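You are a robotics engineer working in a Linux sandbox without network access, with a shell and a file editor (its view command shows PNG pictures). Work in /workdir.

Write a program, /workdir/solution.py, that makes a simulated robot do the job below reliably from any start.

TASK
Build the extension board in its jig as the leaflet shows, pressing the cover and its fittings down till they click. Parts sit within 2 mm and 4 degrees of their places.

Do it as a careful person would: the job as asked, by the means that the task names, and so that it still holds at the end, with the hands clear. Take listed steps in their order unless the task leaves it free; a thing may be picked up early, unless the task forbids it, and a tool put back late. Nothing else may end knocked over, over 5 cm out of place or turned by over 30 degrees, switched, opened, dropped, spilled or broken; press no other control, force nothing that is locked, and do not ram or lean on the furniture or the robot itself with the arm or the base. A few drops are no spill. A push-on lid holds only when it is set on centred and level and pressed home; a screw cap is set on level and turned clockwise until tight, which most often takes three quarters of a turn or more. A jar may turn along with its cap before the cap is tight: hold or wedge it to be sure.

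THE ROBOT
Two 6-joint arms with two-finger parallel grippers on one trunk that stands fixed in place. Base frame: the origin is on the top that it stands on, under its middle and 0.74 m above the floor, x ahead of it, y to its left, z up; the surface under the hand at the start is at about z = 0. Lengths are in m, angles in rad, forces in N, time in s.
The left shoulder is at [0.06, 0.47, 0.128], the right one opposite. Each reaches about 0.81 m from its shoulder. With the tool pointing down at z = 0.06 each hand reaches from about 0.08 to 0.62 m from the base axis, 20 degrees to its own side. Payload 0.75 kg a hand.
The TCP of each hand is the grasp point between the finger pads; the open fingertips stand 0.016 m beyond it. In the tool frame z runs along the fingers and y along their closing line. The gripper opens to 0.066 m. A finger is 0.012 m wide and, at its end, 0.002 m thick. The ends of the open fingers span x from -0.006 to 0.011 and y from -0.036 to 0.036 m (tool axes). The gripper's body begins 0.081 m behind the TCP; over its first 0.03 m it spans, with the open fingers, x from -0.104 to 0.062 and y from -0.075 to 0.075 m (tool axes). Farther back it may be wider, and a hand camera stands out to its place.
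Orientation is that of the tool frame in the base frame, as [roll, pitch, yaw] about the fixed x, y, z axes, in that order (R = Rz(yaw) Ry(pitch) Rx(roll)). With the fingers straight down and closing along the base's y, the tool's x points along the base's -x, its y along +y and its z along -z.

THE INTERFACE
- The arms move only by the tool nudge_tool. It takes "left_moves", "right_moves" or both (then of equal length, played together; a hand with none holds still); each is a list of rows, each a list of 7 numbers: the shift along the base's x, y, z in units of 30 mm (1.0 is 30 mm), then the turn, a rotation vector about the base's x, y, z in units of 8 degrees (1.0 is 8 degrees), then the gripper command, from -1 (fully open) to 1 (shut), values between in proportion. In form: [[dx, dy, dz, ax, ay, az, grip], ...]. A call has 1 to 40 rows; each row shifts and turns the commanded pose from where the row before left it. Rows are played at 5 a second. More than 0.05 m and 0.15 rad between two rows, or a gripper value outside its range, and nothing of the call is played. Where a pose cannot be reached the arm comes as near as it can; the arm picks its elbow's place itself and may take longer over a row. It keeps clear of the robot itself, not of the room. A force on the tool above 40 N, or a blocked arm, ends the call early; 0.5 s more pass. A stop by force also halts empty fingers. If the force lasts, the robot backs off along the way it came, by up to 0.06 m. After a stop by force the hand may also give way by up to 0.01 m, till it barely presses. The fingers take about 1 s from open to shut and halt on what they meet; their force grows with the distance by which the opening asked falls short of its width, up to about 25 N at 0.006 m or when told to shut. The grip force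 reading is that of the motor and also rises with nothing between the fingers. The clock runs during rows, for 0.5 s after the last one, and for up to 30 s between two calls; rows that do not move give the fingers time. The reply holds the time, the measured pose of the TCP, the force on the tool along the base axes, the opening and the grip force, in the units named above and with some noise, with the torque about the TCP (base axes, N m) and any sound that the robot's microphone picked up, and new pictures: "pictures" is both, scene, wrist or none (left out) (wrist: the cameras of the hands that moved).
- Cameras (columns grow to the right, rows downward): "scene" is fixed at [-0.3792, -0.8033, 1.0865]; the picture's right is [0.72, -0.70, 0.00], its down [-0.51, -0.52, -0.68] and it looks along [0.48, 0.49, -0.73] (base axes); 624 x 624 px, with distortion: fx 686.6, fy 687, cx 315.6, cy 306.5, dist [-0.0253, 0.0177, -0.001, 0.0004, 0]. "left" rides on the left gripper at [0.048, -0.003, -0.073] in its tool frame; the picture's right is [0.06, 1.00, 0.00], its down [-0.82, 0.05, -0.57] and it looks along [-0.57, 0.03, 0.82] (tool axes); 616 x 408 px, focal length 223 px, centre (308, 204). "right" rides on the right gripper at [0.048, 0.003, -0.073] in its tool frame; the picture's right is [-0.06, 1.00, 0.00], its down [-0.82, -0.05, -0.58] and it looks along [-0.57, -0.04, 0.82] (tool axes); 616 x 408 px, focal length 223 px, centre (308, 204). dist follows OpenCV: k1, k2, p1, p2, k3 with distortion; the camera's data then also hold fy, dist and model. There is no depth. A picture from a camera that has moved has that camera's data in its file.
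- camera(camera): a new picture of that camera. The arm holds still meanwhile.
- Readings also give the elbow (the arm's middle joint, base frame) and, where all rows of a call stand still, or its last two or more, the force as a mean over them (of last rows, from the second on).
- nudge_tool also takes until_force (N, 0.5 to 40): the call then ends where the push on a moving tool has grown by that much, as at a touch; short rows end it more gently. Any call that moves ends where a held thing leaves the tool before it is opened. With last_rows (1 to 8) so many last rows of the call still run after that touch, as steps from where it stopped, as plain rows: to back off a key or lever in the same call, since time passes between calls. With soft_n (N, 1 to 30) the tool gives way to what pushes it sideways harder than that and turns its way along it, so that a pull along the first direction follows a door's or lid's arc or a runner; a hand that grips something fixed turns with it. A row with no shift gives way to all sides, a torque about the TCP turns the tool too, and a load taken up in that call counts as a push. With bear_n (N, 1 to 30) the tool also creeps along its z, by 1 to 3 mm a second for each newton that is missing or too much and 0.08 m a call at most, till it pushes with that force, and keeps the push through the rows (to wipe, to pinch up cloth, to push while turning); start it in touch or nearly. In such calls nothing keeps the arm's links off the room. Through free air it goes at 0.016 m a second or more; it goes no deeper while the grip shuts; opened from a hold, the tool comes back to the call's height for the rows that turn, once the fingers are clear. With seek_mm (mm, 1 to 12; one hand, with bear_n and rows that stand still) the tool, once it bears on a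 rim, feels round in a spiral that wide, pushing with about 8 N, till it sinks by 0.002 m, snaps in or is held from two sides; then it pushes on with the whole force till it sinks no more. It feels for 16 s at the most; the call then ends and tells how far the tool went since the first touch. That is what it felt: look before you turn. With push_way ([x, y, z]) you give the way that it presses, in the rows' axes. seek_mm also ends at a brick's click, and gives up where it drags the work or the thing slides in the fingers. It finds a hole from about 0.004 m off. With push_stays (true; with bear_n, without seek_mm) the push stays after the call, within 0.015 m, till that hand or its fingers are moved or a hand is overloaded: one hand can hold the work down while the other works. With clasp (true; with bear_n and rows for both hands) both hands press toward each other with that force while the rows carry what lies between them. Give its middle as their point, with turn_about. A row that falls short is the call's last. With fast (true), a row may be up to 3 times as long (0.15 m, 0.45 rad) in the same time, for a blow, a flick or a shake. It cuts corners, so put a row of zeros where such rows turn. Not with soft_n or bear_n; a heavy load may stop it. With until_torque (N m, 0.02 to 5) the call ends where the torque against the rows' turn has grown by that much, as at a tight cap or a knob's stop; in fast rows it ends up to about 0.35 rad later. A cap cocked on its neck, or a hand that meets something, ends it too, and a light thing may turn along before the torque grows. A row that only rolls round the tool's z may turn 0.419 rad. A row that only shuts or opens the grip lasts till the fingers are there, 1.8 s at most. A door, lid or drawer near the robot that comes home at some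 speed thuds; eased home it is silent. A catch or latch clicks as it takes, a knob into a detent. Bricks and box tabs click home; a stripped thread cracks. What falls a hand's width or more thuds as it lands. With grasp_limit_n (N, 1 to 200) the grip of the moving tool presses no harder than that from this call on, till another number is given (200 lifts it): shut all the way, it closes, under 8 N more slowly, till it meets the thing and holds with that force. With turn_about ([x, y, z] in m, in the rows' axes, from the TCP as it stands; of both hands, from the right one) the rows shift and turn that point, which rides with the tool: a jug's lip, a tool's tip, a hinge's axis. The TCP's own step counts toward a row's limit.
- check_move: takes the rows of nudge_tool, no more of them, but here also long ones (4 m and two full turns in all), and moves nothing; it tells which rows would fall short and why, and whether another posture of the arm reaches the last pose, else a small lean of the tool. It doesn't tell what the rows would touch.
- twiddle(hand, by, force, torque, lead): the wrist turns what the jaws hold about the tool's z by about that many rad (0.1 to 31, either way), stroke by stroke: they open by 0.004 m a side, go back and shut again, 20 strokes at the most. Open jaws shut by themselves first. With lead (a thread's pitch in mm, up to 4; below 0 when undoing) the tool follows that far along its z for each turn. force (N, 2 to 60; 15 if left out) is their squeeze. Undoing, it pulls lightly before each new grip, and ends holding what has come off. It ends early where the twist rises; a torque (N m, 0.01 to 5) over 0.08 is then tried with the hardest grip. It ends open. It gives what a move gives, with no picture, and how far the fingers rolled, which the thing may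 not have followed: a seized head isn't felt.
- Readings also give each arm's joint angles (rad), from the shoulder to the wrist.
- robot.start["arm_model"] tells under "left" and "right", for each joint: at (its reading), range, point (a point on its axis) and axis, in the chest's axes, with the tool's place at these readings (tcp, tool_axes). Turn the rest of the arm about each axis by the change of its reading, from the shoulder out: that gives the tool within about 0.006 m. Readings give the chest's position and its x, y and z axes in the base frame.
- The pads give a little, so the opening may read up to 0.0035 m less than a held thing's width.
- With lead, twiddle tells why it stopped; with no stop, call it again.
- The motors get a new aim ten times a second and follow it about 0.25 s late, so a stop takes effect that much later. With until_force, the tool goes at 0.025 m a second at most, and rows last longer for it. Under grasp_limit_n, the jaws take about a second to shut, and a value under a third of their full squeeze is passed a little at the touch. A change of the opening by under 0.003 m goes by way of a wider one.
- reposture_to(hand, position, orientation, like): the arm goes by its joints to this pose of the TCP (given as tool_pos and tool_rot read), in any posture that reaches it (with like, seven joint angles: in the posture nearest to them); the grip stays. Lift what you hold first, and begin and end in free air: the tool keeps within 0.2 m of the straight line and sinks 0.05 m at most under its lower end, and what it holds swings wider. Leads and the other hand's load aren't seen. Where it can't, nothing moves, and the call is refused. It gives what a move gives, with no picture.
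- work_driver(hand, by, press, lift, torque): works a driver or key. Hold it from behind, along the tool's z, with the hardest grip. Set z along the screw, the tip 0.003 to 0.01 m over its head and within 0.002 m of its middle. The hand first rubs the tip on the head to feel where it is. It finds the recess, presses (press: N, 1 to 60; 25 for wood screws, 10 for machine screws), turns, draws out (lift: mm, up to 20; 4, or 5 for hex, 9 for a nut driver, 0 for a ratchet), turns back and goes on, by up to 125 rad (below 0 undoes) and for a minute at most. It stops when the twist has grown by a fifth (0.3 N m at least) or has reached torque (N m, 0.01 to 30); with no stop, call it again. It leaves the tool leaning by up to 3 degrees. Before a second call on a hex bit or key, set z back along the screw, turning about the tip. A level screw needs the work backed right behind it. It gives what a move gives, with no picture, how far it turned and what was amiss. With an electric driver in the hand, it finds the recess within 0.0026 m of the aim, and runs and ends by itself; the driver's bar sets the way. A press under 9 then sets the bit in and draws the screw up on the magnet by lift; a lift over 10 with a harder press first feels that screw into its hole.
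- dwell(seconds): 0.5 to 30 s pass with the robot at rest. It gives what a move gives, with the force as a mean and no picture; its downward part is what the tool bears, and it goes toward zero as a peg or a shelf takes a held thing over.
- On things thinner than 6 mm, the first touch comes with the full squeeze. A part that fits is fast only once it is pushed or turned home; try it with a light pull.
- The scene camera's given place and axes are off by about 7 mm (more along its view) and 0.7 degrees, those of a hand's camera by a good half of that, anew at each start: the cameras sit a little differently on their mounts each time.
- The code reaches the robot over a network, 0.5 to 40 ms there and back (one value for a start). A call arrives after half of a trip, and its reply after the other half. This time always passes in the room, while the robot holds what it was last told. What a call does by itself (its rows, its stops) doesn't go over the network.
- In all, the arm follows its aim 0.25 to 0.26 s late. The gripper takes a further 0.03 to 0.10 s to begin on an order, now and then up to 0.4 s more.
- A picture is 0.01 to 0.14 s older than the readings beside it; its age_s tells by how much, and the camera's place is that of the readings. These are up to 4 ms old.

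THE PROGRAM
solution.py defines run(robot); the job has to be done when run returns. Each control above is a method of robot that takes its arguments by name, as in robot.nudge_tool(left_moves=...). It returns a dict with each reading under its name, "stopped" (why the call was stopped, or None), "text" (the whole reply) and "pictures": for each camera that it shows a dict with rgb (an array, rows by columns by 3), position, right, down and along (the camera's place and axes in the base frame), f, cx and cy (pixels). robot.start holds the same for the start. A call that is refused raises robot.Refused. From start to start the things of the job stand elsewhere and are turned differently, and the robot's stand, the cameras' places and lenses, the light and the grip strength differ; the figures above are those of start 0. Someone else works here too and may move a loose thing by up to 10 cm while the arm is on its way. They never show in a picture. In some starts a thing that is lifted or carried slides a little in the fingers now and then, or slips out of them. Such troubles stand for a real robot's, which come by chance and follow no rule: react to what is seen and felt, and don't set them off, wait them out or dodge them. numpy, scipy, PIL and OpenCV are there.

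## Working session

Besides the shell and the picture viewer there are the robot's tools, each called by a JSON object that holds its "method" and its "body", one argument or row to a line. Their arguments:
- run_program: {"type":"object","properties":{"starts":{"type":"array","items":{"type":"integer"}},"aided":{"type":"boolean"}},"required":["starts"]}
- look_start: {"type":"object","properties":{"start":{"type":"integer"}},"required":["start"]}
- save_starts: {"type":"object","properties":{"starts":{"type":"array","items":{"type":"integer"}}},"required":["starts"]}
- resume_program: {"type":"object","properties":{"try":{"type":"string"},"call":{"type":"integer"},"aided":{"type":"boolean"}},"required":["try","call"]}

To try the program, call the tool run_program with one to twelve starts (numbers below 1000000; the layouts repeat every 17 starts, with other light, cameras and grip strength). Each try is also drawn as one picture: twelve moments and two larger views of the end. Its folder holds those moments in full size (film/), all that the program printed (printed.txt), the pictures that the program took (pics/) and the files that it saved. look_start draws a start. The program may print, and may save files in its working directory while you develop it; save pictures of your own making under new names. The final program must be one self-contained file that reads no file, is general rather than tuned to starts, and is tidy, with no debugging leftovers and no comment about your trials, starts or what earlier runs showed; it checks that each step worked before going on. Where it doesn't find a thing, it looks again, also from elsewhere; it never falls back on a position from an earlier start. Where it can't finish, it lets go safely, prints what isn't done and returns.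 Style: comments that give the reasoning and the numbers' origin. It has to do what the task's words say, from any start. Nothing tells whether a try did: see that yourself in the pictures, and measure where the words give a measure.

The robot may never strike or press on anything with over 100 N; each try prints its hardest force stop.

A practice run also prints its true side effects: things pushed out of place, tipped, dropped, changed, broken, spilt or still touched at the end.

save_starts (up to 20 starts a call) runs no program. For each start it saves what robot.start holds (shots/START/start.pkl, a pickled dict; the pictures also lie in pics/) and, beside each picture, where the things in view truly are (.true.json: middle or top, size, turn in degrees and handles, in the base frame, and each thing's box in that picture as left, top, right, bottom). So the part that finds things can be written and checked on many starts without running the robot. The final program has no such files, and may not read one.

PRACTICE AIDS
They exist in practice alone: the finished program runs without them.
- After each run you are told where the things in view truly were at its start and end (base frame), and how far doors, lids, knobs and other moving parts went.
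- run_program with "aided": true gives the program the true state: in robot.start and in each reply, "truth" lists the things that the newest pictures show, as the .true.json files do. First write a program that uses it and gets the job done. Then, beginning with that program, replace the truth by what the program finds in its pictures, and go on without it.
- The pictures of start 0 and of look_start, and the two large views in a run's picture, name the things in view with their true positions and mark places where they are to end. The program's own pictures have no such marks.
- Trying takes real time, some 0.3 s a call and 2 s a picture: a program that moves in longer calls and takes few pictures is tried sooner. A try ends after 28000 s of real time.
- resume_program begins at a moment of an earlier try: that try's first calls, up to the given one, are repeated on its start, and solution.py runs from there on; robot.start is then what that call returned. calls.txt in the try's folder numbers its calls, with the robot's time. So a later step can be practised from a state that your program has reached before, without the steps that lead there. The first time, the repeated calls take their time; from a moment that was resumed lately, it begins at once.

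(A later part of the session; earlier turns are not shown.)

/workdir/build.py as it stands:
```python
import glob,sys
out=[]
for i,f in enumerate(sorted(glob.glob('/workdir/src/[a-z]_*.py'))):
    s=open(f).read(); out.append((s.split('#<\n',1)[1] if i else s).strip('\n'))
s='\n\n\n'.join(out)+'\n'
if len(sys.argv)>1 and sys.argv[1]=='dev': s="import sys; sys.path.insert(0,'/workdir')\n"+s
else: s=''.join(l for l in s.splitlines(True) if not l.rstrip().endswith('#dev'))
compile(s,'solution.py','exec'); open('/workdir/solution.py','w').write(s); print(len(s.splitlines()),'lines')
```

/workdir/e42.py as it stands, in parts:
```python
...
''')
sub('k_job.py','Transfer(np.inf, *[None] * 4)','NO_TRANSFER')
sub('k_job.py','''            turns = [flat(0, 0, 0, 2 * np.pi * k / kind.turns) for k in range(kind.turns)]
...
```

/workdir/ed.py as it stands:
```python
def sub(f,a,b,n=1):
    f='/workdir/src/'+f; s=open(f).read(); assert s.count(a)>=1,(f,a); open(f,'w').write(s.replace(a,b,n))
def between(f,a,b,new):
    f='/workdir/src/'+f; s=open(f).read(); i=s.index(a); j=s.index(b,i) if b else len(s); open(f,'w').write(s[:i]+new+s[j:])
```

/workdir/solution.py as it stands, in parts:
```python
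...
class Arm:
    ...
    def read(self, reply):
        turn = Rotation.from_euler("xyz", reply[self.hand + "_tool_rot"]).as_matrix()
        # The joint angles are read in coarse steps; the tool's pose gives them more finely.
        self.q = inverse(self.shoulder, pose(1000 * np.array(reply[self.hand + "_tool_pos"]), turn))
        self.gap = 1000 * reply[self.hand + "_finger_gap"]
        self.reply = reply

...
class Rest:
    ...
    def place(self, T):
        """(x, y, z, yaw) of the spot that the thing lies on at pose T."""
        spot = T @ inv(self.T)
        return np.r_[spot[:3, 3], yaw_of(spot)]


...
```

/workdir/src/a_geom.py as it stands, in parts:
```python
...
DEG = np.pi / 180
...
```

```bash
cd /workdir && grep -l "EV crash" runs/*/trace.txt 2>/dev/null | tail -5; sed -n 1,45p src/a_geom.py; cat src/e_kinematics.py src/g_calibration.py
```

```text
runs/017_start18/trace.txt
import collections
import functools
import itertools

import cv2
import numpy as np
from scipy import ndimage, optimize
from scipy.spatial.transform import Rotation

from dev import trace, tw, truth_of  #dev
DEG = np.pi / 180


# ---------------------------------------------------------------------------------------------
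# Poses: 4 x 4 matrices in mm. A twist is [shift in mm, rotation vector in rad].
# ---------------------------------------------------------------------------------------------

def rot(vector):
    return cv2.Rodrigues(np.array(vector, float))[0]


def pose(place=(0, 0, 0), turn=None):
    T = np.eye(4)
    T[:3, 3] = place
    if turn is not None:
        T[:3, :3] = turn
    return T


def flat(x, y, z=0.0, yaw=0.0):
    return pose((x, y, z), rot((0, 0, yaw)))


def inv(T):
    return pose(-T[:3, :3].T @ T[:3, 3], T[:3, :3].T)


def carry(T, points):
    return np.asarray(points, float) @ T[:3, :3].T + T[:3, 3]


def rotvec(R):
    return Rotation.from_matrix(R).as_rotvec()


from d_vision import *
#<
# ---------------------------------------------------------------------------------------------
# Kinematics, with the lengths and ranges of robot.start["arm_model"]. Joint angles count from the
# upright arm, about the axes below, so that both arms share one model.
# ---------------------------------------------------------------------------------------------

X, Y, Z = np.eye(3)
UPPER_ARM, FOREARM, HAND = np.array([59.5, 0, 300]), 300, 199.7
CHAIN = ((Z, 0 * Z), (Y, UPPER_ARM), (Y, FOREARM * Z), (Z, 0 * Z), (Y, 0 * Z), (Z, HAND * Z))
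# The true ranges less a margin for the sag. The wrist is kept bent, clear of its singular posture.
LOWEST = np.array([-2.9, -1.7, 0.4, -1.5, 0.15, -2.98])
HIGHEST = np.array([2.9, 1.15, 3.03, 1.5, 2.14, 2.98])
DOWN = np.diag([-1.0, 1, -1])  # fingers straight down, closing along y


def forward(shoulder, q, screws=None):
    """The tool's pose. A list given as `screws` receives each joint's twist in the base frame."""
    place, turn = shoulder, np.eye(3)
    for (axis, link), angle in zip(CHAIN, q):
        if screws is not None:
            screws.append(np.r_[np.cross(place, turn @ axis), turn @ axis])
        turn = turn @ rot(axis * angle)
        place = place + turn @ link
    return pose(place, turn)


def inverse(shoulder, T):
    """The joint angles for a tool pose, elbow up. Out of reach, the elbow comes out straight."""
    x, y, height = T[:3, 3] - HAND * T[:3, 2] - shoulder
    upper, offset = np.linalg.norm(UPPER_ARM), np.arctan2(UPPER_ARM[0], UPPER_ARM[2])
    cosine = (x * x + y * y + height ** 2 - upper ** 2 - FOREARM ** 2) / (2 * upper * FOREARM)
    bend, waist = np.arccos(np.clip(cosine, -1, 1)), np.arctan2(y, x)
    lean = (np.arctan2(np.hypot(x, y), height)
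            - np.arctan2(FOREARM * np.sin(bend), upper + FOREARM * np.cos(bend)))
    M = rot(-Y * (lean + bend)) @ rot(-Z * waist) @ T[:3, :3]
    return np.array([waist, lean - offset, bend + offset, np.arctan2(M[1, 2], M[0, 2]),
                     np.arccos(np.clip(M[2, 2], -1, 1)), np.arctan2(M[2, 1], -M[2, 0])])
from f_arm import *
#<
# ---------------------------------------------------------------------------------------------
# Calibration. The hands lie degrees from where they are read, as if each joint had an offset. The
# offsets, the cameras' mounts, the tilt of the arms' stands and the jig's place are solved for
# together, from every sighting of the fingers, of the jig and of large things that lie level.
# ---------------------------------------------------------------------------------------------

OFFSET_DOUBT = np.array([25, 12, 12, 60, 15, 35]) / 1000  # rad; adds up to the stated 2 to 6 degrees
MOUNT_DOUBT = np.r_[2.5, 2.5, 4.5, np.full(3, 0.3 * DEG)]  # the stated error of a hand camera
STAND_DOUBT = np.r_[1.5, 0.35 * DEG, 0.35 * DEG]           # in height and about x and y
JITTER = spread(0.35, 0.15)                                # of a camera; what offsets cannot explain


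class Calibration:
    def __init__(self, arms):
        self.arms, self.mounts, self.sightings = arms, [arm.mount for arm in arms], []
        self.prior = np.r_[np.tile(np.r_[OFFSET_DOUBT, MOUNT_DOUBT, STAND_DOUBT], 2), 1e3, 1e3, 10] ** -2.0
        self.state, self.covariance = np.zeros(len(self.prior)), np.diag(1 / self.prior)

    @property
    def jig(self):
        x, y, yaw = self.state[-3:]
        return flat(x, y, 0, yaw)

    def sensitivity(self, arm, q, seen, landmark):
        """The pose of a body `seen` by a camera, and the slope of its misfit with the state."""
        screws, J, first = [], np.zeros((6, len(self.state))), 15 * self.arms.index(arm)
        J[:, first + 6:first + 12] = adjoint(inv(seen))
        if landmark == "fingers":
            return arm.mount @ seen, J
        T = arm.tool_at(q, screws) @ arm.mount @ seen
        J[:, first:first + 6] = adjoint(inv(T)) @ np.transpose(screws)
        J[:, first + 12:first + 15] = adjoint(inv(T) @ pose(arm.shoulder))[:, 2:5]
        if landmark == "jig":
            J[:2, -3:-1], J[5, -1] = -self.jig[:2, :2].T, -1
        return T, J

    def doubt(self, view, seen, landmark=None):
        """How unsure the calibration leaves a body's pose in the camera, as a twist of the body."""
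        J = self.sensitivity(view.arm, view.q, seen, landmark)[1]
        return J @ self.covariance @ J.T + reframe(inv(seen), JITTER)

    def add(self, view, fit, landmark):
        """Takes in a fit of the "fingers", of the "jig", or of a thing on the "table"."""
        # The fit leans on its expected pose; that is taken out again, so that nothing counts twice.
        noise = np.linalg.inv(fit.information + np.linalg.inv(spread(30, 20)))
        seen = fit.T @ from_twist(noise @ fit.gradient)
        noise += reframe(inv(fit.T), JITTER)
        if landmark == "table":
            noise += spread((1e3, 1e3, 0.3), (0.2, 0.2, 1e3))
        self.sightings.append((view.arm, view.q, seen, landmark, np.linalg.inv(noise)))
        for fresh in (True, False):
            self.improve(fresh)
        view.camera = view.arm.tool_at(view.q) @ view.arm.mount

    def improve(self, fresh):
        """A Gauss-Newton step. Outliers count less; a `fresh` sighting is given its chance first."""
        normal, pull = np.diag(self.prior), self.prior * np.r_[self.state[:-3], 0, 0, 0]
        for sighting in self.sightings:
            arm, q, seen, landmark, weight = sighting
            T, J = self.sensitivity(arm, q, seen, landmark)
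            nominal = {"fingers": np.eye(4), "jig": self.jig, "table": flat(*T[:2, 3], 0, yaw_of(T))}
            miss = to_twist(inv(nominal[landmark]) @ T)
            if not (fresh and sighting is self.sightings[-1]):
                weight = weight / (1 + miss @ weight @ miss / 12)
            normal, pull = normal + J.T @ weight @ J, pull + J.T @ weight @ miss
        self.covariance = np.linalg.inv(normal)
        self.state -= self.covariance @ pull
        for arm, mount, values in zip(self.arms, self.mounts, self.state[:-3].reshape(2, -1)):
            arm.offsets, arm.mount = values[:6].copy(), mount @ from_twist(values[6:12])
            arm.stand = pose(arm.shoulder) @ from_twist(np.r_[0, 0, values[12:], 0]) @ pose(-arm.shoulder)
```

```bash
cd /workdir && sed -n 110,257p src/d_vision.py
```

```text
        # Steps of at most 0.5 mm are thinned to the wanted spacing, which is in pixels.
        counts = np.ceil(np.linalg.norm(b - a, axis=1) / 0.5).astype(int)
        which = np.repeat(np.arange(len(edges)), counts)
        share = (np.arange(len(which)) - (np.cumsum(counts) - counts)[which] + 0.5) / counts[which]
        points = a[which] + (b - a)[which] * share[:, None]
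        in_camera = carry(T, points)
        uv = self.project(in_camera)
        tangent = self.project(carry(T, points + ((b - a) / counts[:, None])[which])) - uv
        length = np.linalg.norm(tangent, axis=1) * ((in_camera[:, 2] > 15) & self.shows(uv, 3))
        keep = np.flatnonzero(np.diff(np.floor(np.cumsum(length) / spacing), prepend=0))
        normal = tangent[keep, ::-1] * [-1, 1] / length[keep, None]
        return points[keep], uv[keep], normal, edges[which[keep]], share[keep]


class Edges:
    """The visible edge points of one body, each with its match score at every offset."""

    def __init__(self, view, body, T, others, reach, spacing, most=450):
        self.view = view
        scene = [(mesh, T @ place) for mesh, place in body] + others
        found = [view.edge_points(mesh, T @ place, spacing) for mesh, place in body]
        X = np.vstack([carry(place, f[0]) for (_, place), f in zip(body, found)])
        uv, normal, self.edge, self.share = (np.concatenate([f[k] for f in found]) for k in (1, 2, 3, 4))
        self.piece = np.repeat(np.arange(len(body)), [len(f[0]) for f in found])
        keep = np.arange(len(X))
        if len(X):
            beside = uv[:, None] + normal[:, None] * np.array([-0.1, 0.1])[:, None]
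            colour, depth, _ = view.cast(scene, beside.reshape(-1, 2))
            keep = np.flatnonzero((depth.reshape(-1, 2).max(1) > carry(T, X)[:, 2] - 0.3)
                                  & (np.abs(colour[::2] - colour[1::2]).max(1) > 14)
                                  & view.shows(uv + 2.5 * normal) & view.shows(uv - 2.5 * normal))
        self.visible = len(keep)
        if len(keep) > most:
            keep = keep[np.linspace(0, len(keep) - 1, most).astype(int)]
        self.X, self.uv, self.normal = X[keep], uv[keep], normal[keep]
        self.edge, self.share, self.piece = self.edge[keep], self.share[keep], self.piece[keep]
        self.count = len(keep)
        # Parallel edges share their errors, so many of their points count as only twenty. This also
        # keeps the few edges across a long part from being outvoted by those along it.
        self.vote = 1 / (1 + ((self.normal @ self.normal.T) ** 12).sum(1) / 20)
        if self.count:
            self._match(scene, int(reach / STEP))

    def _match(self, scene, reach):
        view, uv, normal = self.view, self.uv[:, None], self.normal[:, None]

        def line(half):
            return uv + normal * ((np.arange(-half, half) + 0.5) * STEP)[:, None]

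        predicted = view.cast(scene, line(HALF).reshape(-1, 2))[0].reshape(self.count, -1, 3)
        window = np.hanning(2 * HALF + 1)[1:-1, None] ** 0.5
        predicted = slopes(np.minimum(ndimage.gaussian_filter1d(predicted, 1 / STEP, 1, mode="nearest"), view.ceiling))
        predicted *= window
        expected = np.linalg.norm(predicted, axis=(1, 2)) + 1e-6
        points, tangent = line(HALF + reach), normal[..., ::-1] * [-1, 1]
        actual = slopes(sum(view.sample(points + k * tangent) for k in (-0.8, 0, 0.8)) / 3)
        actual *= view.shows(points)[:, 1:, None]
        slides = np.lib.stride_tricks.sliding_window_view(actual, 2 * HALF - 1, axis=1)
        match = np.einsum("nsct,ntc->ns", slides, predicted * window / expected[:, None, None])
        energy = np.einsum("nsct,nsct,t->ns", slides, slides, window[:, 0] ** 2)
        # Correlation, damped where the picture's edge is far weaker than predicted or than noise.
        floor = (0.15 * expected[:, None]) ** 2 + 2.0 ** 2
        self.score = np.maximum(match / np.sqrt(energy + floor), 0) ** 2
        left, mid, right = match[:, :-2], match[:, 1:-1], match[:, 2:]
        peak = (mid > left) & (mid >= right)
        shift = 0.5 * (left - right) / np.minimum(left - 2 * mid + right, -1e-6)
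        self.reach = reach
        self.peak_at = (np.arange(1 - reach, reach) + np.where(peak, shift, 0)) * STEP
        self.peak_score = np.where(peak, self.score[:, 1:-1], 0)

    def offsets(self, T):
        """How far the points have moved across their edges at pose T, and its derivative."""
        points = carry(T, self.X)
        moved = ((self.view.project(points) - self.uv) * self.normal).sum(1)
        pull = np.c_[self.normal, -(self.normal * points[:, :2]).sum(1) / points[:, 2]]
        pull = (pull * self.view.f / points[:, 2:]) @ T[:3, :3]
        return moved, np.c_[pull, np.cross(self.X, pull)]

    def nearest(self, moved, width):
        """For each point the best peak within about `width` px: its distance and its weight."""
        miss = self.peak_at - moved[:, None]
        weight = self.peak_score ** 2 * np.exp(-0.5 * (miss / width) ** 2)
        best = weight.argmax(1), np.arange(self.count)
        return miss[best[::-1]], weight[best[::-1]]


class Fit:
    """A body's pose in the camera, what the picture says about it, and how well it matches."""

    def __init__(self, T):
        self.T, self.quality, self.count, self.surprise = T, 0.0, 0, 0.0
        self.information, self.gradient, self.doubt = np.zeros((6, 6)), np.zeros(6), None


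def settle(edges, T, expected, stiffness, widths):
    """Robust Gauss-Newton steps from T, held to the expected pose by its uncertainty."""
    fit = Fit(T)
    for width in widths:
        moved, J = edges.offsets(fit.T)
        miss, weight = edges.nearest(moved, width)
        weight = weight * edges.vote / 0.25 ** 2  # a clear edge is found to a quarter of a pixel
        fit.information, gradient = J.T @ (J * weight[:, None]), J.T @ (weight * miss)
        step = np.linalg.solve(fit.information + stiffness,
                               gradient - stiffness @ to_twist(inv(expected) @ fit.T))
        fit.T, fit.gradient = fit.T @ from_twist(step), gradient - fit.information @ step
    fit.quality = np.average(np.sqrt(edges.nearest(edges.offsets(fit.T)[0], 0.6)[1]), weights=edges.vote)
    fit.count, fit.doubt = edges.visible, np.linalg.inv(fit.information + stiffness)
    fit.edges = edges  #dev
    off = to_twist(inv(expected) @ fit.T)
    fit.surprise = off @ stiffness @ off
    return fit


def fit_body(view, body, expected, doubt, others=(), spacing=2.5, rounds=2):
    """Fits `body` (meshes with their places) near the `expected` pose in the camera's frame.

    `doubt` is the covariance of that pose as a twist in the body's frame, and `others` are meshes
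    with poses in the camera's frame that hide the body or show behind it.
    """
    others, stiffness, fit = list(others), np.linalg.inv(doubt), Fit(expected)
    root = np.linalg.cholesky((doubt + doubt.T) / 2)
    middle = np.mean([carry(place, (m.low + m.high) / 2) for m, place in body], 0)
    blur = np.sqrt(np.linalg.eigvalsh(doubt[:3, :3])[-1]) * view.f / np.linalg.norm(carry(expected, middle))
    edges = Edges(view, body, expected, others, np.clip(3 * blur + 3, 5, 30), spacing, 250)
    if edges.count < 8:
        return fit
    # Many poses are tried on the score curves at once, in ever smaller clouds round the best.
    J = edges.offsets(expected)[1] @ root
    random, best = np.random.default_rng(0), np.zeros((1, 6))
    scale = max(np.sqrt((J ** 2).sum(1).mean()), 0.5)
    for size in (1.3, 0.5, 0.2, 0.08):
        if size < 1 and size * scale < 0.4:
            break
        tried = np.vstack([best, best[np.arange(900) % len(best)] + size * random.normal(size=(900, 6))])
        slack = int(np.clip(0.5 * size * scale / STEP, 1, 7))
        curves = ndimage.gaussian_filter1d(ndimage.maximum_filter1d(edges.score, slack, 1), slack / 2, 1)
        at = np.round(tried @ J.T / STEP).astype(int) + edges.reach
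        curves = np.pad(curves, ((0, 0), (1, 1)))
        merit = curves[np.arange(edges.count), np.clip(at + 1, 0, 2 * edges.reach + 2)] @ edges.vote / edges.vote.sum()
        best = tried[np.argsort(0.003 * (tried ** 2).sum(1) - merit)[:12]]
    fit = max((settle(edges, expected @ from_twist(root @ guess), expected, stiffness, (2, 1.5, 1, 0.7))
               for guess in best[:3]), key=lambda f: f.quality - 0.003 * f.surprise)
    for _ in range(rounds):
        edges = Edges(view, body, fit.T, others, 4, spacing)
        if edges.count < 8:
            return Fit(expected)
        fit = settle(edges, fit.T, expected, stiffness, (1.5, 1, 0.7, 0.5, 0.5))
    return fit
```

```bash
cd /workdir && head -5 old/final_052.py && python - <<'E'
s=open('src/a_geom.py').read()
doc='''"""Builds the extension board in its jig, in the leaflet's order: shell, three contact strips, terminal
block, cover, four sockets, switch, pilot lens and fuse holder.

The arms are soft and read degrees off, while the parts fit to under a millimetre. So all that is exact
comes from the hand cameras: meshes of the parts are fitted to the pictures, which also calibrates the
arms, and just before a part goes in, it and the board are measured in one and the same picture.

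A step counts as done when its catch is heard to snap or, if it has none, when the part is seen in its
place. Whatever goes otherwise is a Setback: the hand is emptied, the part is sought anew, set upright
if it has fallen, and the step is tried again. Lengths are in mm and angles in rad unless marked DEG.
"""
'''
assert s.startswith('import collections')
open('src/a_geom.py','w').write(doc+s)
E
python build.py && grep -n -i "#dev\|LOG\b\|phase\|truth\b\|devrun\|trace\|open(\|pickle" solution.py; python -m pyflakes solution.py 2>&1 | head; awk 'length>125' solution.py | wc -l; grep -n -i "run [0-9]\|trial\|earlier\|start [0-9]\|tested\|practice" solution.py | cut -c1-160; ls inject.txt reject.txt 2>&1; cp solution.py old/final_060.py; rm -rf old/src15; cp -r src old/src15
```

```text
2367 lines
1261:    repeats = sum(np.linalg.norm((T - other)[:2, 3]) < 70 and np.trace(T[:3, :3] @ other[:3, :3].T) > 2.85
1262:                  for other in arm.mishaps)  # a trace of 2.85 is a turn of 22 degrees
1306:    A channel that is at the `ceiling` may be brighter in truth, and so says nothing about the light.
1701:            error = np.sqrt(np.trace(self.calibration.doubt(view, seen, "jig")[:3, :3])) if self.jig else 20
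python3.13: No module named pyflakes
1
1637:        """One picture says little about a tilted thing along its line of sight; earlier ones fill in."""
1646:        If it is a `known` thing, what earlier pictures have told of its turn and its tilt counts too.
ls: cannot access 'inject.txt': No such file or directory
ls: cannot access 'reject.txt': No such file or directoryhead: cannot open 'old/final_052.py' for reading: No such file or directory
```

```bash
cd /workdir && ls old | tr '\n' ' '; ls -la runs/052_start300/solution.py; head -3 solution.py; python - <<'E'
s=open('src/a_geom.py').read()
doc='''"""Builds the extension board in its jig, in the leaflet's order: shell, three contact strips, terminal
block, cover, four sockets, switch, pilot lens and fuse holder.

The arms are soft and read degrees off, while the parts fit to under a millimetre. So all that is exact
comes from the hand cameras: meshes of the parts are fitted to the pictures, which also calibrates the
arms, and just before a part goes in, it and the board are measured in one and the same picture.

A step counts as done when its catch is heard to snap or, if it has none, when the part is seen in its
place. Whatever goes otherwise is a Setback: the hand is emptied, the part is sought anew, set upright
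if it has fallen, and the step is tried again. Lengths are in mm and angles in rad unless marked DEG.
"""
'''
print(repr(s[:200]))
E
awk 'length>125{print NR": "$0}' solution.py
```

```text
collector.py dev_036.py final_032.py final_042.py final_060.py src1 src10 src11 src12 src13 src14 src15 src2 src3 src4 src5 src6 src7 src8 src9 -rw-r--r-- 1 agent agent 124374 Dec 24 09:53 runs/052_start300/solution.py
import collections
import functools
import itertools
'import collections\nimport functools\nimport itertools\n\nimport cv2\nimport numpy as np\nfrom scipy import ndimage, optimize\nfrom scipy.spatial.transform import Rotation\n\nfrom dev import trace, tw, truth_o'
1951:         for arm, yaw, lean, distance in itertools.product(self.arms, range(0, 360, 15), (0, 12, 24, 36), (125, 150, 190, 240)):
```

```bash
cd /workdir && cp runs/052_start300/solution.py old/final_052.py && python - <<'E'
from ed import *
s=open('src/a_geom.py').read()
doc='''"""Builds the extension board in its jig, in the leaflet's order: shell, three contact strips, terminal
block, cover, four sockets, switch, pilot lens and fuse holder.

The arms are soft and read degrees off, while the parts fit to under a millimetre. So all that is exact
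comes from the hand cameras: meshes of the parts are fitted to the pictures, which also calibrates the
arms, and just before a part goes in, it and the board are measured in one and the same picture.

A step counts as done when its catch is heard to snap or, if it has none, when the part is seen in its
place. Whatever goes otherwise is a Setback: the hand is emptied, the part is sought anew, set upright
if it has fallen, and the step is tried again. Lengths are in mm and angles in rad unless marked DEG.
"""
'''
open('src/a_geom.py','w').write(doc+s)
sub('k_job.py','''        for arm, yaw, lean, distance in itertools.product(self.arms, range(0, 360, 15), (0, 12, 24, 36), (125, 150, 190, 240)):
''','''        for arm, yaw, lean, distance in itertools.product(
                self.arms, range(0, 360, 15), (0, 12, 24, 36), (125, 150, 190, 240)):
''')
E
python build.py && python - <<'E'
import ast,builtins
src=open('/workdir/solution.py').read(); t=ast.parse(src)
defs={n.name for n in ast.walk(t) if isinstance(n,(ast.FunctionDef,ast.ClassDef))}
import re
print('unused:',[d for d in defs if len(re.findall(r'\b'+d+r'\b',src))<2 and not d.startswith('__')])
names={n.id for n in ast.walk(t) if isinstance(n,ast.Name) and isinstance(n.ctx,ast.Load)}
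bound={n.id for n in ast.walk(t) if isinstance(n,ast.Name) and isinstance(n.ctx,ast.Store)}|defs|{a.arg for n in ast.walk(t) if isinstance(n,ast.arguments) for a in n.args+n.kwonlyargs+([n.vararg] if n.vararg else [])+([n.kwarg] if n.kwarg else [])}|{(a.asname or a.name) for n in ast.walk(t) if isinstance(n,(ast.Import,ast.ImportFrom)) for a in n.names}|set(dir(builtins))|{n.name for n in ast.walk(t) if isinstance(n,ast.ExceptHandler)}
print('undefined:',names-bound)
attrs={n.attr for n in ast.walk(t) if isinstance(n,ast.Attribute) and isinstance(n.ctx,ast.Store)}
print('write-only attrs:',[a for a in attrs if not any(isinstance(n,ast.Attribute) and n.attr==a and isinstance(n.ctx,ast.Load) for n in ast.walk(t))])
E
cp solution.py old/final_060.py; rm -rf old/src15; cp -r src old/src15
```

```text
2379 lines
unused: []
undefined: set()
write-only attrs: []
```

```bash
cd /workdir && ls && cmp solution.py old/final_060.py && wc -l solution.py && ls runs 2>/dev/null | tail -5
```

```text
__pycache__
b1.py
b2.py
b3.py
b4.py
build.py
bundle.py
c1.py
cl.py
closeset.pkl
cm2.pkl
cm3.pkl
crop.py
cs.py
d1.py
d2.py
d3.py
d4.py
d5.py
data.py
dev.py
e1.py
e28.py
e29.py
e30.py
e31.py
e32.py
e33.py
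e34.py
e35.py
e36.py
e40.py
e41.py
e42.py
ed.py
endt.py
ev.sh
f1.py
f2.py
fin.py
g1.py
g2.py
g3.py
g4.py
hr.py
hr2.py
hs.py
hs2.py
hts.py
inject.off
inject.some
j1.py
j2.py
j3.py
k1.py
k2.py
k3.py
k4.py
kin0.py
l1.py
lay.py
lf1.py
lf2.py
lg.py
lifts.py
m1.py
m2.py
m3.py
mkset.py
mont.py
o0
o0.old
o1
o1.old
old
p1.py
pics
pm.py
q1.py
q2.py
q3.py
q4.py
qs.py
r_gl.py
r_small.py
r_strip.py
refine.py
restcases.pkl
rock.py
rock2.py
rp.py
rr0.pkl
rr1.pkl
rs.py
rs0.pkl
rs1.pkl
runs
rv.py
rw.py
s1.py
sg.py
sg2.py
sheet2.py
shots
side.py
sideset.pkl
sl.py
sn.py
solution.py
src
st1.py
start0
sw.pkl
sw2.py
sw3.py
sw4.py
sw5.py
sw6.py
t1.py
t2.py
t3.py
tb.py
tb2.py
tb3.py
tl.py
v
vis.py
w1.py
w2.py
x1.py
x10.py
x11.py
x12.py
x13.py
x2.py
x3.py
x4.py
x5.py
x5r.py
x6.py
x6r.py
x7.py
x8.py
x9.py
y1.py
y2.py
y3.py
z1.py
z10.py
z11.py
z12.py
z13.py
z14.py
z15.py
z16.py
z17.py
z18.py
z19.py
z2.py
z20.py
z21.py
z22.py
z23.py
z24.py
z25.py
z26.py
z27.py
z28.py
z29.py
z3.py
z30.py
z31.py
z32.py
z33.py
z34.py
z4.py
z5.py
z6.py
z7.py
z8.py
z9.py
2379 solution.py
059_start165
059_start166
059_start167
059_start168
059_start170
```

{"method": "run_program", "body": {
  "starts": [310,311,312,313,314,315,316,317,318,319],
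  "aided": false
}}

```text
start 310: the program ran to its end; ended at 865 s after 335 calls; force stops 0; side effects: none; picture: runs/060_start310/film.png
truly, at the start (base frame, m): white lower shell middle [0.155, 0.265, 0.011], turned -115.0 degrees; red contact strip middle [0.168, -0.335, 0.012], turned -130.0 degrees; green contact strip middle [0.303, -0.547, 0.012], turned -174.0 degrees; black contact strip middle [0.473, -0.174, 0.012], turned 98.0 degrees; terminal block middle [0.288, 0.138, 0.01], turned 163.0 degrees; blue cover middle [0.407, -0.067, 0.014], turned -92.0 degrees; socket insert middle [0.178, -0.13, 0.01], turned 94.0 degrees; socket insert middle [0.521, -0.36, 0.01], turned 37.0 degrees; socket insert middle [0.471, -0.579, 0.01], turned -73.0 degrees; socket insert middle [0.601, -0.423, 0.01], turned -172.0 degrees; switch module middle [0.477, 0.327, 0.011], turned -57.0 degrees; fuse holder middle [0.337, 0.171, 0.011], turned 70.0 degrees; pilot lens middle [0.237, -0.012, 0.01], turned 112.0 degrees; strip stand middle [0.33, -0.375, 0.006], turned -90.0 degrees; small parts stand middle [0.405, 0.295, 0.007], turned -90.0 degrees; leaflet middle [0.613, -0.038, 0.133], turned -92.0 degrees
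truly, at the end (base frame, m): white lower shell middle [0.3, -0.073, 0.021], turned -90.0 degrees; blue cover middle [0.3, -0.075, 0.036], turned -90.0 degrees; socket insert middle [0.3, -0.128, 0.049], turned -91.0 degrees; socket insert middle [0.3, -0.082, 0.049], turned -91.0 degrees; socket insert middle [0.3, -0.174, 0.049], turned -90.0 degrees; socket insert middle [0.3, -0.036, 0.049], turned -90.0 degrees; switch module middle [0.301, 0.004, 0.05], turned -90.0 degrees; fuse holder middle [0.287, 0.034, 0.052], turned 27.0 degrees; pilot lens middle [0.314, 0.034, 0.051], turned 173.0 degrees; strip stand middle [0.33, -0.375, 0.006], turned -90.0 degrees; small parts stand middle [0.405, 0.295, 0.007], turned -90.0 degrees

start 311: the program ran to its end; ended at 970 s after 385 calls; force stops 0; side effects: none; picture: runs/060_start311/film.png
truly, at the start (base frame, m): white lower shell middle [0.331, 0.301, 0.011], turned -93.0 degrees; red contact strip middle [0.134, -0.303, 0.012], turned 90.0 degrees; green contact strip middle [0.363, -0.375, 0.017], turned -90.0 degrees; black contact strip middle [0.421, -0.517, 0.012], turned 180.0 degrees; terminal block middle [0.519, 0.222, 0.01], turned -2.0 degrees; blue cover middle [0.429, -0.075, 0.014], turned 86.0 degrees; socket insert middle [0.545, -0.38, 0.01], turned 5.0 degrees; socket insert middle [0.434, -0.278, 0.01], turned -86.0 degrees; socket insert middle [0.451, -0.381, 0.01], turned 62.0 degrees; socket insert middle [0.506, -0.564, 0.01], turned -86.0 degrees; switch module middle [0.199, 0.234, 0.011], turned -130.0 degrees; fuse holder middle [0.207, 0.136, 0.011], turned -52.0 degrees; pilot lens middle [0.524, 0.336, 0.01], turned -61.0 degrees; strip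 stand middle [0.33, -0.375, 0.006], turned -90.0 degrees; leaflet middle [0.601, -0.04, 0.133], turned -87.0 degrees; small parts stand middle [0.405, 0.295, 0.007], turned -90.0 degrees
truly, at the end (base frame, m): white lower shell middle [0.3, -0.073, 0.021], turned -90.0 degrees; blue cover middle [0.3, -0.074, 0.036], turned -90.0 degrees; socket insert middle [0.3, -0.035, 0.049], turned -90.0 degrees; socket insert middle [0.3, -0.173, 0.049], turned -90.0 degrees; socket insert middle [0.3, -0.081, 0.049], turned -90.0 degrees; switch module middle [0.3, 0.005, 0.05], turned -90.0 degrees; fuse holder middle [0.286, 0.035, 0.052], turned -173.0 degrees; pilot lens middle [0.313, 0.035, 0.051], turned -112.0 degrees; strip stand middle [0.329, -0.375, 0.006], turned -90.0 degrees; small parts stand middle [0.405, 0.295, 0.007], turned -90.0 degrees; white tray middle [0.235, 0.82, 0.013], turned -90.0 degrees

start 312: the program ran to its end; ended at 995 s after 397 calls; force stops 0; side effects: none; picture: runs/060_start312/film.png
truly, at the start (base frame, m): white lower shell middle [0.332, 0.338, 0.011], turned -91.0 degrees; red contact strip middle [0.355, -0.279, 0.017], turned -95.0 degrees; green contact strip middle [0.119, -0.193, 0.012], turned 57.0 degrees; black contact strip middle [0.322, -0.276, 0.017], turned -95.0 degrees; terminal block middle [0.299, 0.513, 0.01], turned -97.0 degrees; blue cover middle [0.401, 0.027, 0.014], turned -89.0 degrees; socket insert middle [0.112, -0.022, 0.01], turned -98.0 degrees; socket insert middle [0.27, -0.466, 0.01], turned -129.0 degrees; socket insert middle [0.458, -0.297, 0.01], turned 32.0 degrees; socket insert middle [0.549, -0.304, 0.01], turned 90.0 degrees; switch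 module middle [0.404, 0.311, 0.011], turned -89.0 degrees; fuse holder middle [0.397, 0.237, 0.011], turned 52.0 degrees; pilot lens middle [0.118, 0.178, 0.01], turned -113.0 degrees; strip stand middle [0.355, -0.279, 0.006], turned -95.0 degrees; leaflet middle [0.586, 0.007, 0.133], turned -96.0 degrees; small parts stand middle [0.405, 0.395, 0.007], turned -90.0 degrees
truly, at the end (base frame, m): white lower shell middle [0.299, 0.027, 0.021], turned -90.0 degrees; blue cover middle [0.299, 0.026, 0.036], turned -90.0 degrees; socket insert middle [0.299, 0.065, 0.049], turned -90.0 degrees; socket insert middle [0.299, -0.027, 0.049], turned -90.0 degrees; socket insert middle [0.299, 0.019, 0.049], turned -90.0 degrees; socket insert middle [0.299, -0.073, 0.049], turned -90.0 degrees; switch module middle [0.3, 0.105, 0.05], turned -90.0 degrees; fuse holder middle [0.286, 0.135, 0.052], turned -77.0 degrees; pilot lens middle [0.313, 0.135, 0.051], turned 29.0 degrees; strip stand middle [0.352, -0.279, 0.006], turned -95.0 degrees

start 313: the program ran to its end; ended at 891 s after 366 calls; force stops 0; side effects: none; picture: runs/060_start313/film.png
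truly, at the start (base frame, m): white lower shell middle [0.207, 0.357, 0.011], turned -86.0 degrees; red contact strip middle [0.23, -0.275, 0.017], turned -90.0 degrees; green contact strip middle [0.336, -0.508, 0.012], turned 171.0 degrees; black contact strip middle [0.115, -0.191, 0.012], turned -162.0 degrees; terminal block middle [0.094, 0.352, 0.01], turned -64.0 degrees; blue cover middle [0.303, 0.077, 0.014], turned -84.0 degrees; socket insert middle [0.528, -0.289, 0.01], turned 16.0 degrees; socket insert middle [0.056, -0.321, 0.01], turned -70.0 degrees; socket insert middle [0.32, -0.111, 0.01], turned 174.0 degrees; socket insert middle [0.268, -0.414, 0.01], turned -95.0 degrees; switch module middle [0.398, 0.431, 0.011], turned 64.0 degrees; fuse holder middle [0.372, 0.257, 0.011], turned 136.0 degrees; pilot lens middle [0.119, 0.173, 0.01], turned 45.0 degrees; leaflet middle [0.512, 0.025, 0.133], turned -88.0 degrees; strip stand middle [0.23, -0.275, 0.006], turned -90.0 degrees; small parts stand middle [0.305, 0.395, 0.007], turned -90.0 degrees
truly, at the end (base frame, m): white lower shell middle [0.2, 0.027, 0.021], turned -90.0 degrees; blue cover middle [0.2, 0.026, 0.036], turned -90.0 degrees; socket insert middle [0.2, 0.019, 0.049], turned -90.0 degrees; socket insert middle [0.2, 0.065, 0.049], turned -90.0 degrees; socket insert middle [0.2, -0.073, 0.049], turned -90.0 degrees; socket insert middle [0.2, -0.027, 0.049], turned -90.0 degrees; switch module middle [0.201, 0.105, 0.05], turned -90.0 degrees; fuse holder middle [0.187, 0.135, 0.052], turned -5.0 degrees; pilot lens middle [0.214, 0.134, 0.051], turned -29.0 degrees; strip stand middle [0.23, -0.277, 0.006], turned -90.0 degrees

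start 314: the program ran to its end; ended at 904 s after 357 calls; force stops 0; side effects: none; picture: runs/060_start314/film.png
truly, at the start (base frame, m): white lower shell middle [0.306, 0.23, 0.011], turned 179.0 degrees; green contact strip middle [0.404, -0.262, 0.017], turned -107.0 degrees; black contact strip middle [0.341, -0.243, 0.017], turned -107.0 degrees; terminal block middle [0.217, 0.093, 0.01], turned 30.0 degrees; blue cover middle [0.431, 0.009, 0.014], turned -77.0 degrees; socket insert middle [0.211, -0.203, 0.01], turned -65.0 degrees; socket insert middle [0.519, -0.273, 0.01], turned 114.0 degrees; socket insert middle [0.557, -0.367, 0.01], turned 20.0 degrees; socket insert middle [0.385, -0.408, 0.01], turned 90.0 degrees; switch module middle [0.262, 0.309, 0.011], turned -108.0 degrees; fuse holder middle [0.346, 0.433, 0.011], turned 167.0 degrees; pilot lens middle [0.539, 0.363, 0.01], turned -148.0 degrees; strip stand middle [0.373, -0.252, 0.006], turned -107.0 degrees; leaflet middle [0.622, 0.022, 0.133], turned -90.0 degrees; small parts stand middle [0.405, 0.395, 0.007], turned -90.0 degrees
truly, at the end (base frame, m): white lower shell middle [0.301, 0.027, 0.021], turned -90.0 degrees; blue cover middle [0.301, 0.026, 0.036], turned -90.0 degrees; socket insert middle [0.301, -0.027, 0.049], turned -90.0 degrees; socket insert middle [0.301, 0.019, 0.049], turned -89.0 degrees; socket insert middle [0.301, 0.065, 0.049], turned -90.0 degrees; socket insert middle [0.301, -0.073, 0.049], turned -90.0 degrees; switch module middle [0.301, 0.105, 0.05], turned -90.0 degrees; fuse holder middle [0.287, 0.135, 0.052], turned 156.0 degrees; pilot lens middle [0.314, 0.135, 0.051], turned 161.0 degrees;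 small parts stand middle [0.405, 0.395, 0.007], turned -90.0 degrees; strip stand middle [0.371, -0.252, 0.006], turned -107.0 degrees

start 315: the program ran to its end; ended at 910 s after 341 calls; force stops 0; side effects: none; picture: runs/060_start315/film.png
truly, at the start (base frame, m): white lower shell middle [0.222, 0.357, 0.011], turned 83.0 degrees; red contact strip middle [0.454, -0.388, 0.012], turned -66.0 degrees; green contact strip middle [0.044, -0.313, 0.012], turned -110.0 degrees; black contact strip middle [0.2, -0.279, 0.017], turned -89.0 degrees; terminal block middle [0.112, 0.066, 0.01], turned -21.0 degrees; blue cover middle [0.325, 0.022, 0.014], turned 93.0 degrees; socket insert middle [0.104, -0.024, 0.01], turned 165.0 degrees; socket insert middle [0.42, -0.245, 0.01], turned 159.0 degrees; socket insert middle [0.364, -0.378, 0.01], turned 78.0 degrees; socket insert middle [0.207, -0.445, 0.01], turned 154.0 degrees; switch module middle [0.352, 0.284, 0.011], turned 169.0 degrees; fuse holder middle [0.313, 0.184, 0.011], turned -114.0 degrees; pilot lens middle [0.425, 0.266, 0.01], turned -70.0 degrees; leaflet middle [0.499, 0.025, 0.133], turned -90.0 degrees; strip stand middle [0.233, -0.278, 0.006], turned -89.0 degrees; small parts stand middle [0.305, 0.395, 0.007], turned -90.0 degrees
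truly, at the end (base frame, m): white lower shell middle [0.2, 0.027, 0.021], turned -90.0 degrees; blue cover middle [0.2, 0.026, 0.036], turned -90.0 degrees; socket insert middle [0.2, -0.027, 0.049], turned -90.0 degrees; socket insert middle [0.2, 0.019, 0.049], turned -90.0 degrees; socket insert middle [0.2, -0.073, 0.049], turned -90.0 degrees; socket insert middle [0.2, 0.065, 0.049], turned -90.0 degrees; switch module middle [0.2, 0.105, 0.05], turned -90.0 degrees; fuse holder middle [0.187, 0.135, 0.052], turned 87.0 degrees; pilot lens middle [0.214, 0.135, 0.051], turned 71.0 degrees; small parts stand middle [0.305, 0.395, 0.007], turned -90.0 degrees; strip stand middle [0.232, -0.278, 0.006], turned -89.0 degrees

start 316: the program ran to its end; ended at 997 s after 387 calls; force stops 0; side effects: none; picture: runs/060_start316/film.png
truly, at the start (base frame, m): white lower shell middle [0.29, 0.367, 0.011], turned -66.0 degrees; red contact strip middle [0.336, -0.256, 0.017], turned -86.0 degrees; green contact strip middle [0.62, -0.306, 0.012], turned 35.0 degrees; black contact strip middle [0.303, -0.258, 0.017], turned -86.0 degrees; terminal block middle [0.426, 0.292, 0.01], turned 8.0 degrees; blue cover middle [0.398, 0.006, 0.014], turned -93.0 degrees; socket insert middle [0.112, -0.317, 0.01], turned 99.0 degrees; socket insert middle [0.111, -0.073, 0.01], turned 115.0 degrees; socket insert middle [0.445, -0.359, 0.01], turned -94.0 degrees; socket insert middle [0.359, -0.436, 0.01], turned 163.0 degrees; switch module middle [0.389, 0.172, 0.011], turned -150.0 degrees; fuse holder middle [0.471, 0.306, 0.011], turned 42.0 degrees; pilot lens middle [0.561, 0.452, 0.01], turned -117.0 degrees; strip stand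 middle [0.336, -0.256, 0.006], turned -86.0 degrees; leaflet middle [0.61, 0.077, 0.133], turned -88.0 degrees; small parts stand middle [0.405, 0.395, 0.007], turned -90.0 degrees
truly, at the end (base frame, m): white lower shell middle [0.3, 0.027, 0.021], turned -90.0 degrees; blue cover middle [0.3, 0.025, 0.036], turned -90.0 degrees; socket insert middle [0.3, -0.028, 0.049], turned -90.0 degrees; socket insert middle [0.3, 0.018, 0.049], turned -90.0 degrees; socket insert middle [0.3, -0.074, 0.049], turned -90.0 degrees; socket insert middle [0.3, 0.064, 0.049], turned -90.0 degrees; switch module middle [0.301, 0.104, 0.05], turned -90.0 degrees; fuse holder middle [0.287, 0.135, 0.052], turned -101.0 degrees; pilot lens middle [0.314, 0.134, 0.053], turned -176.0 degrees; small parts stand middle [0.405, 0.395, 0.007], turned -90.0 degrees; strip stand middle [0.335, -0.256, 0.006], turned -86.0 degrees

start 317: the program ran to its end; ended at 896 s after 364 calls; force stops 0; side effects: none; picture: runs/060_start317/film.png
truly, at the start (base frame, m): white lower shell middle [0.191, 0.308, 0.011], turned 78.0 degrees; red contact strip middle [0.118, -0.22, 0.012], turned -116.0 degrees; green contact strip middle [0.473, -0.145, 0.012], turned -86.0 degrees; black contact strip middle [0.43, -0.346, 0.012], turned 110.0 degrees; terminal block middle [0.383, 0.266, 0.01], turned 173.0 degrees; blue cover middle [0.405, 0.053, 0.014], turned -92.0 degrees; socket insert middle [0.208, -0.005, 0.01], turned -99.0 degrees; socket insert middle [0.207, -0.2, 0.01], turned 84.0 degrees; socket insert middle [0.327, -0.511, 0.01], turned 96.0 degrees; socket insert middle [0.524, -0.363, 0.01], turned -90.0 degrees; switch module middle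 [0.137, 0.038, 0.011], turned 108.0 degrees; fuse holder middle [0.397, 0.468, 0.011], turned 28.0 degrees; pilot lens middle [0.48, 0.124, 0.01], turned 8.0 degrees; strip stand middle [0.33, -0.325, 0.006], turned -90.0 degrees; small parts stand middle [0.405, 0.345, 0.007], turned -90.0 degrees; leaflet middle [0.614, -0.067, 0.133], turned -88.0 degrees
truly, at the end (base frame, m): white lower shell middle [0.3, -0.023, 0.021], turned -90.0 degrees; blue cover middle [0.3, -0.024, 0.036], turned -90.0 degrees; socket insert middle [0.3, 0.015, 0.049], turned -90.0 degrees; socket insert middle [0.3, -0.031, 0.049], turned -90.0 degrees; socket insert middle [0.3, -0.123, 0.049], turned -90.0 degrees; socket insert middle [0.3, -0.077, 0.049], turned -90.0 degrees; switch module middle [0.301, 0.055, 0.05], turned -90.0 degrees; fuse holder middle [0.287, 0.085, 0.052], turned 167.0 degrees; pilot lens middle [0.314, 0.085, 0.051], turned -107.0 degrees; strip stand middle [0.33, -0.325, 0.006], turned -90.0 degrees; small parts stand middle [0.405, 0.345, 0.007], turned -90.0 degrees; white tray middle [0.235, 0.87, 0.013], turned -90.0 degrees

start 318: the program ran to its end; ended at 878 s after 359 calls; force stops 0; side effects: none; picture: runs/060_start318/film.png
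truly, at the start (base frame, m): white lower shell middle [0.185, 0.228, 0.011], turned 122.0 degrees; red contact strip middle [0.609, -0.439, 0.012], turned -72.0 degrees; green contact strip middle [0.363, -0.375, 0.017], turned -90.0 degrees; black contact strip middle [0.132, -0.231, 0.012], turned 21.0 degrees; terminal block middle [0.374, 0.387, 0.01], turned -129.0 degrees; blue cover middle [0.396, -0.059, 0.014], turned -85.0 degrees; socket insert middle [0.426, -0.277, 0.01], turned -109.0 degrees; socket insert middle [0.487, -0.374, 0.01], turned -105.0 degrees; socket insert middle [0.5, -0.502, 0.01], turned -115.0 degrees; socket insert middle [0.31, -0.535, 0.01], turned 19.0 degrees; switch module middle [0.472, 0.144, 0.011], turned -135.0 degrees; fuse holder middle [0.417, 0.101, 0.011], turned -105.0 degrees; pilot lens middle [0.374, 0.155, 0.01], turned 171.0 degrees; strip stand middle [0.33, -0.375, 0.006], turned -90.0 degrees; leaflet middle [0.614, -0.08, 0.133], turned -88.0 degrees; small parts stand middle [0.405, 0.295, 0.007], turned -90.0 degrees
truly, at the end (base frame, m): white lower shell middle [0.3, -0.073, 0.021], turned -90.0 degrees; blue cover middle [0.3, -0.074, 0.036], turned -90.0 degrees; socket insert middle [0.3, -0.173, 0.049], turned -90.0 degrees; socket insert middle [0.3, -0.127, 0.049], turned -90.0 degrees; socket insert middle [0.3, -0.081, 0.049], turned -90.0 degrees; socket insert middle [0.3, -0.035, 0.049], turned -90.0 degrees; switch module middle [0.301, 0.005, 0.051], turned -90.0 degrees; fuse holder middle [0.287, 0.035, 0.052], turned -35.0 degrees; pilot lens middle [0.314, 0.035, 0.051], turned 160.0 degrees; strip stand middle [0.33, -0.375, 0.006], turned -90.0 degrees; small parts stand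 middle [0.405, 0.295, 0.007], turned -90.0 degrees

start 319: the program ran to its end; ended at 930 s after 385 calls; force stops 0; side effects: none; picture: runs/060_start319/film.png
truly, at the start (base frame, m): white lower shell middle [0.306, 0.361, 0.011], turned -85.0 degrees; red contact strip middle [0.347, -0.258, 0.017], turned -91.0 degrees; green contact strip middle [0.38, -0.259, 0.017], turned -91.0 degrees; black contact strip middle [0.511, -0.314, 0.012], turned -83.0 degrees; terminal block middle [0.114, 0.283, 0.01], turned 24.0 degrees; blue cover middle [0.413, 0.042, 0.014], turned 99.0 degrees; socket insert middle [0.106, -0.294, 0.01], turned 104.0 degrees; socket insert middle [0.144, -0.121, 0.01], turned 175.0 degrees; socket insert middle [0.36, -0.458, 0.01], turned -172.0 degrees; socket insert middle [0.186, -0.206, 0.01], turned 150.0 degrees; switch module middle [0.161, 0.323, 0.011], turned 155.0 degrees; fuse holder middle [0.38, 0.47, 0.011], turned -70.0 degrees; pilot lens middle [0.593, 0.331, 0.01], turned 34.0 degrees; strip stand middle [0.347, -0.258, 0.006], turned -91.0 degrees; leaflet middle [0.58, 0.025, 0.133], turned -91.0 degrees; small parts stand middle [0.405, 0.395, 0.007], turned -90.0 degrees
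truly, at the end (base frame, m): white lower shell middle [0.3, 0.027, 0.021], turned -90.0 degrees; blue cover middle [0.3, 0.025, 0.036], turned -90.0 degrees; socket insert middle [0.3, 0.064, 0.049], turned -90.0 degrees; socket insert middle [0.301, -0.028, 0.049], turned -89.0 degrees; socket insert middle [0.301, -0.074, 0.049], turned -90.0 degrees; socket insert middle [0.3, 0.018, 0.049], turned -90.0 degrees; switch module middle [0.3, 0.104, 0.05], turned -90.0 degrees; fuse holder middle [0.286, 0.134, 0.052], turned -48.0 degrees; pilot lens middle [0.313, 0.134, 0.051], turned -41.0 degrees; small parts stand middle [0.405, 0.395, 0.007], turned -90.0 degrees; strip stand middle [0.346, -0.258, 0.006], turned -91.0 degrees
```

```bash
cd /workdir && for s in 310 311 312 313 314 315 316 317 318 319; do echo "== $s: printed: $(wc -c < runs/060_start$s/printed.txt)"; cat runs/060_start$s/printed.txt; done; ls runs/060_start316; tail -60 runs/060_start316/calls.txt | cut -c1-260
```

```text
== 310: printed: 0
== 311: printed: 0
== 312: printed: 0
== 313: printed: 0
== 314: printed: 0
== 315: printed: 0
== 316: printed: 0
== 317: printed: 0
== 318: printed: 0
== 319: printed: 0
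calls.txt
film
film.png
pics
printed.txt
solution.py
328 866.6 s nudge_tool
329 868.1 s nudge_tool
330 869.2 s nudge_tool
331 870.4 s nudge_tool
332 871.3 s nudge_tool
333 872.8 s nudge_tool
334 883.1 s nudge_tool
335 886.0 s nudge_tool
336 888.9 s nudge_tool
337 891.0 s nudge_tool
338 893.1 s nudge_tool
339 895.2 s nudge_tool
340 897.1 s nudge_tool
341 898.9 s nudge_tool
342 900.0 s nudge_tool
343 901.7 s nudge_tool
344 903.4 s nudge_tool
345 908.8 s nudge_tool
346 911.0 s nudge_tool
347 913.8 s nudge_tool
348 915.9 s nudge_tool
349 918.0 s nudge_tool
350 920.1 s nudge_tool
351 922.3 s nudge_tool
352 924.4 s nudge_tool
353 926.5 s nudge_tool
354 928.2 s nudge_tool
355 929.5 s nudge_tool
356 930.5 s nudge_tool
357 931.8 s nudge_tool
358 933.3 s nudge_tool
359 938.0 s nudge_tool
360 940.9 s nudge_tool
361 943.9 s nudge_tool
362 946.0 s nudge_tool
363 947.9 s nudge_tool
364 949.8 s nudge_tool
365 951.5 s nudge_tool
366 953.3 s nudge_tool
367 960.1 s nudge_tool
368 962.0 s nudge_tool
369 964.7 s nudge_tool
370 966.8 s nudge_tool
371 968.9 s nudge_tool
372 971.0 s nudge_tool
373 973.1 s nudge_tool
374 974.9 s nudge_tool
375 976.4 s nudge_tool
376 977.7 s nudge_tool
377 979.2 s nudge_tool
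378 981.1 s nudge_tool
379 983.2 s nudge_tool
380 985.3 s nudge_tool
381 987.0 s nudge_tool
382 988.0 s nudge_tool
383 989.1 s nudge_tool
384 990.2 s nudge_tool
385 991.1 s nudge_tool
386 992.6 s nudge_tool
387 997.1 s nudge_tool
```

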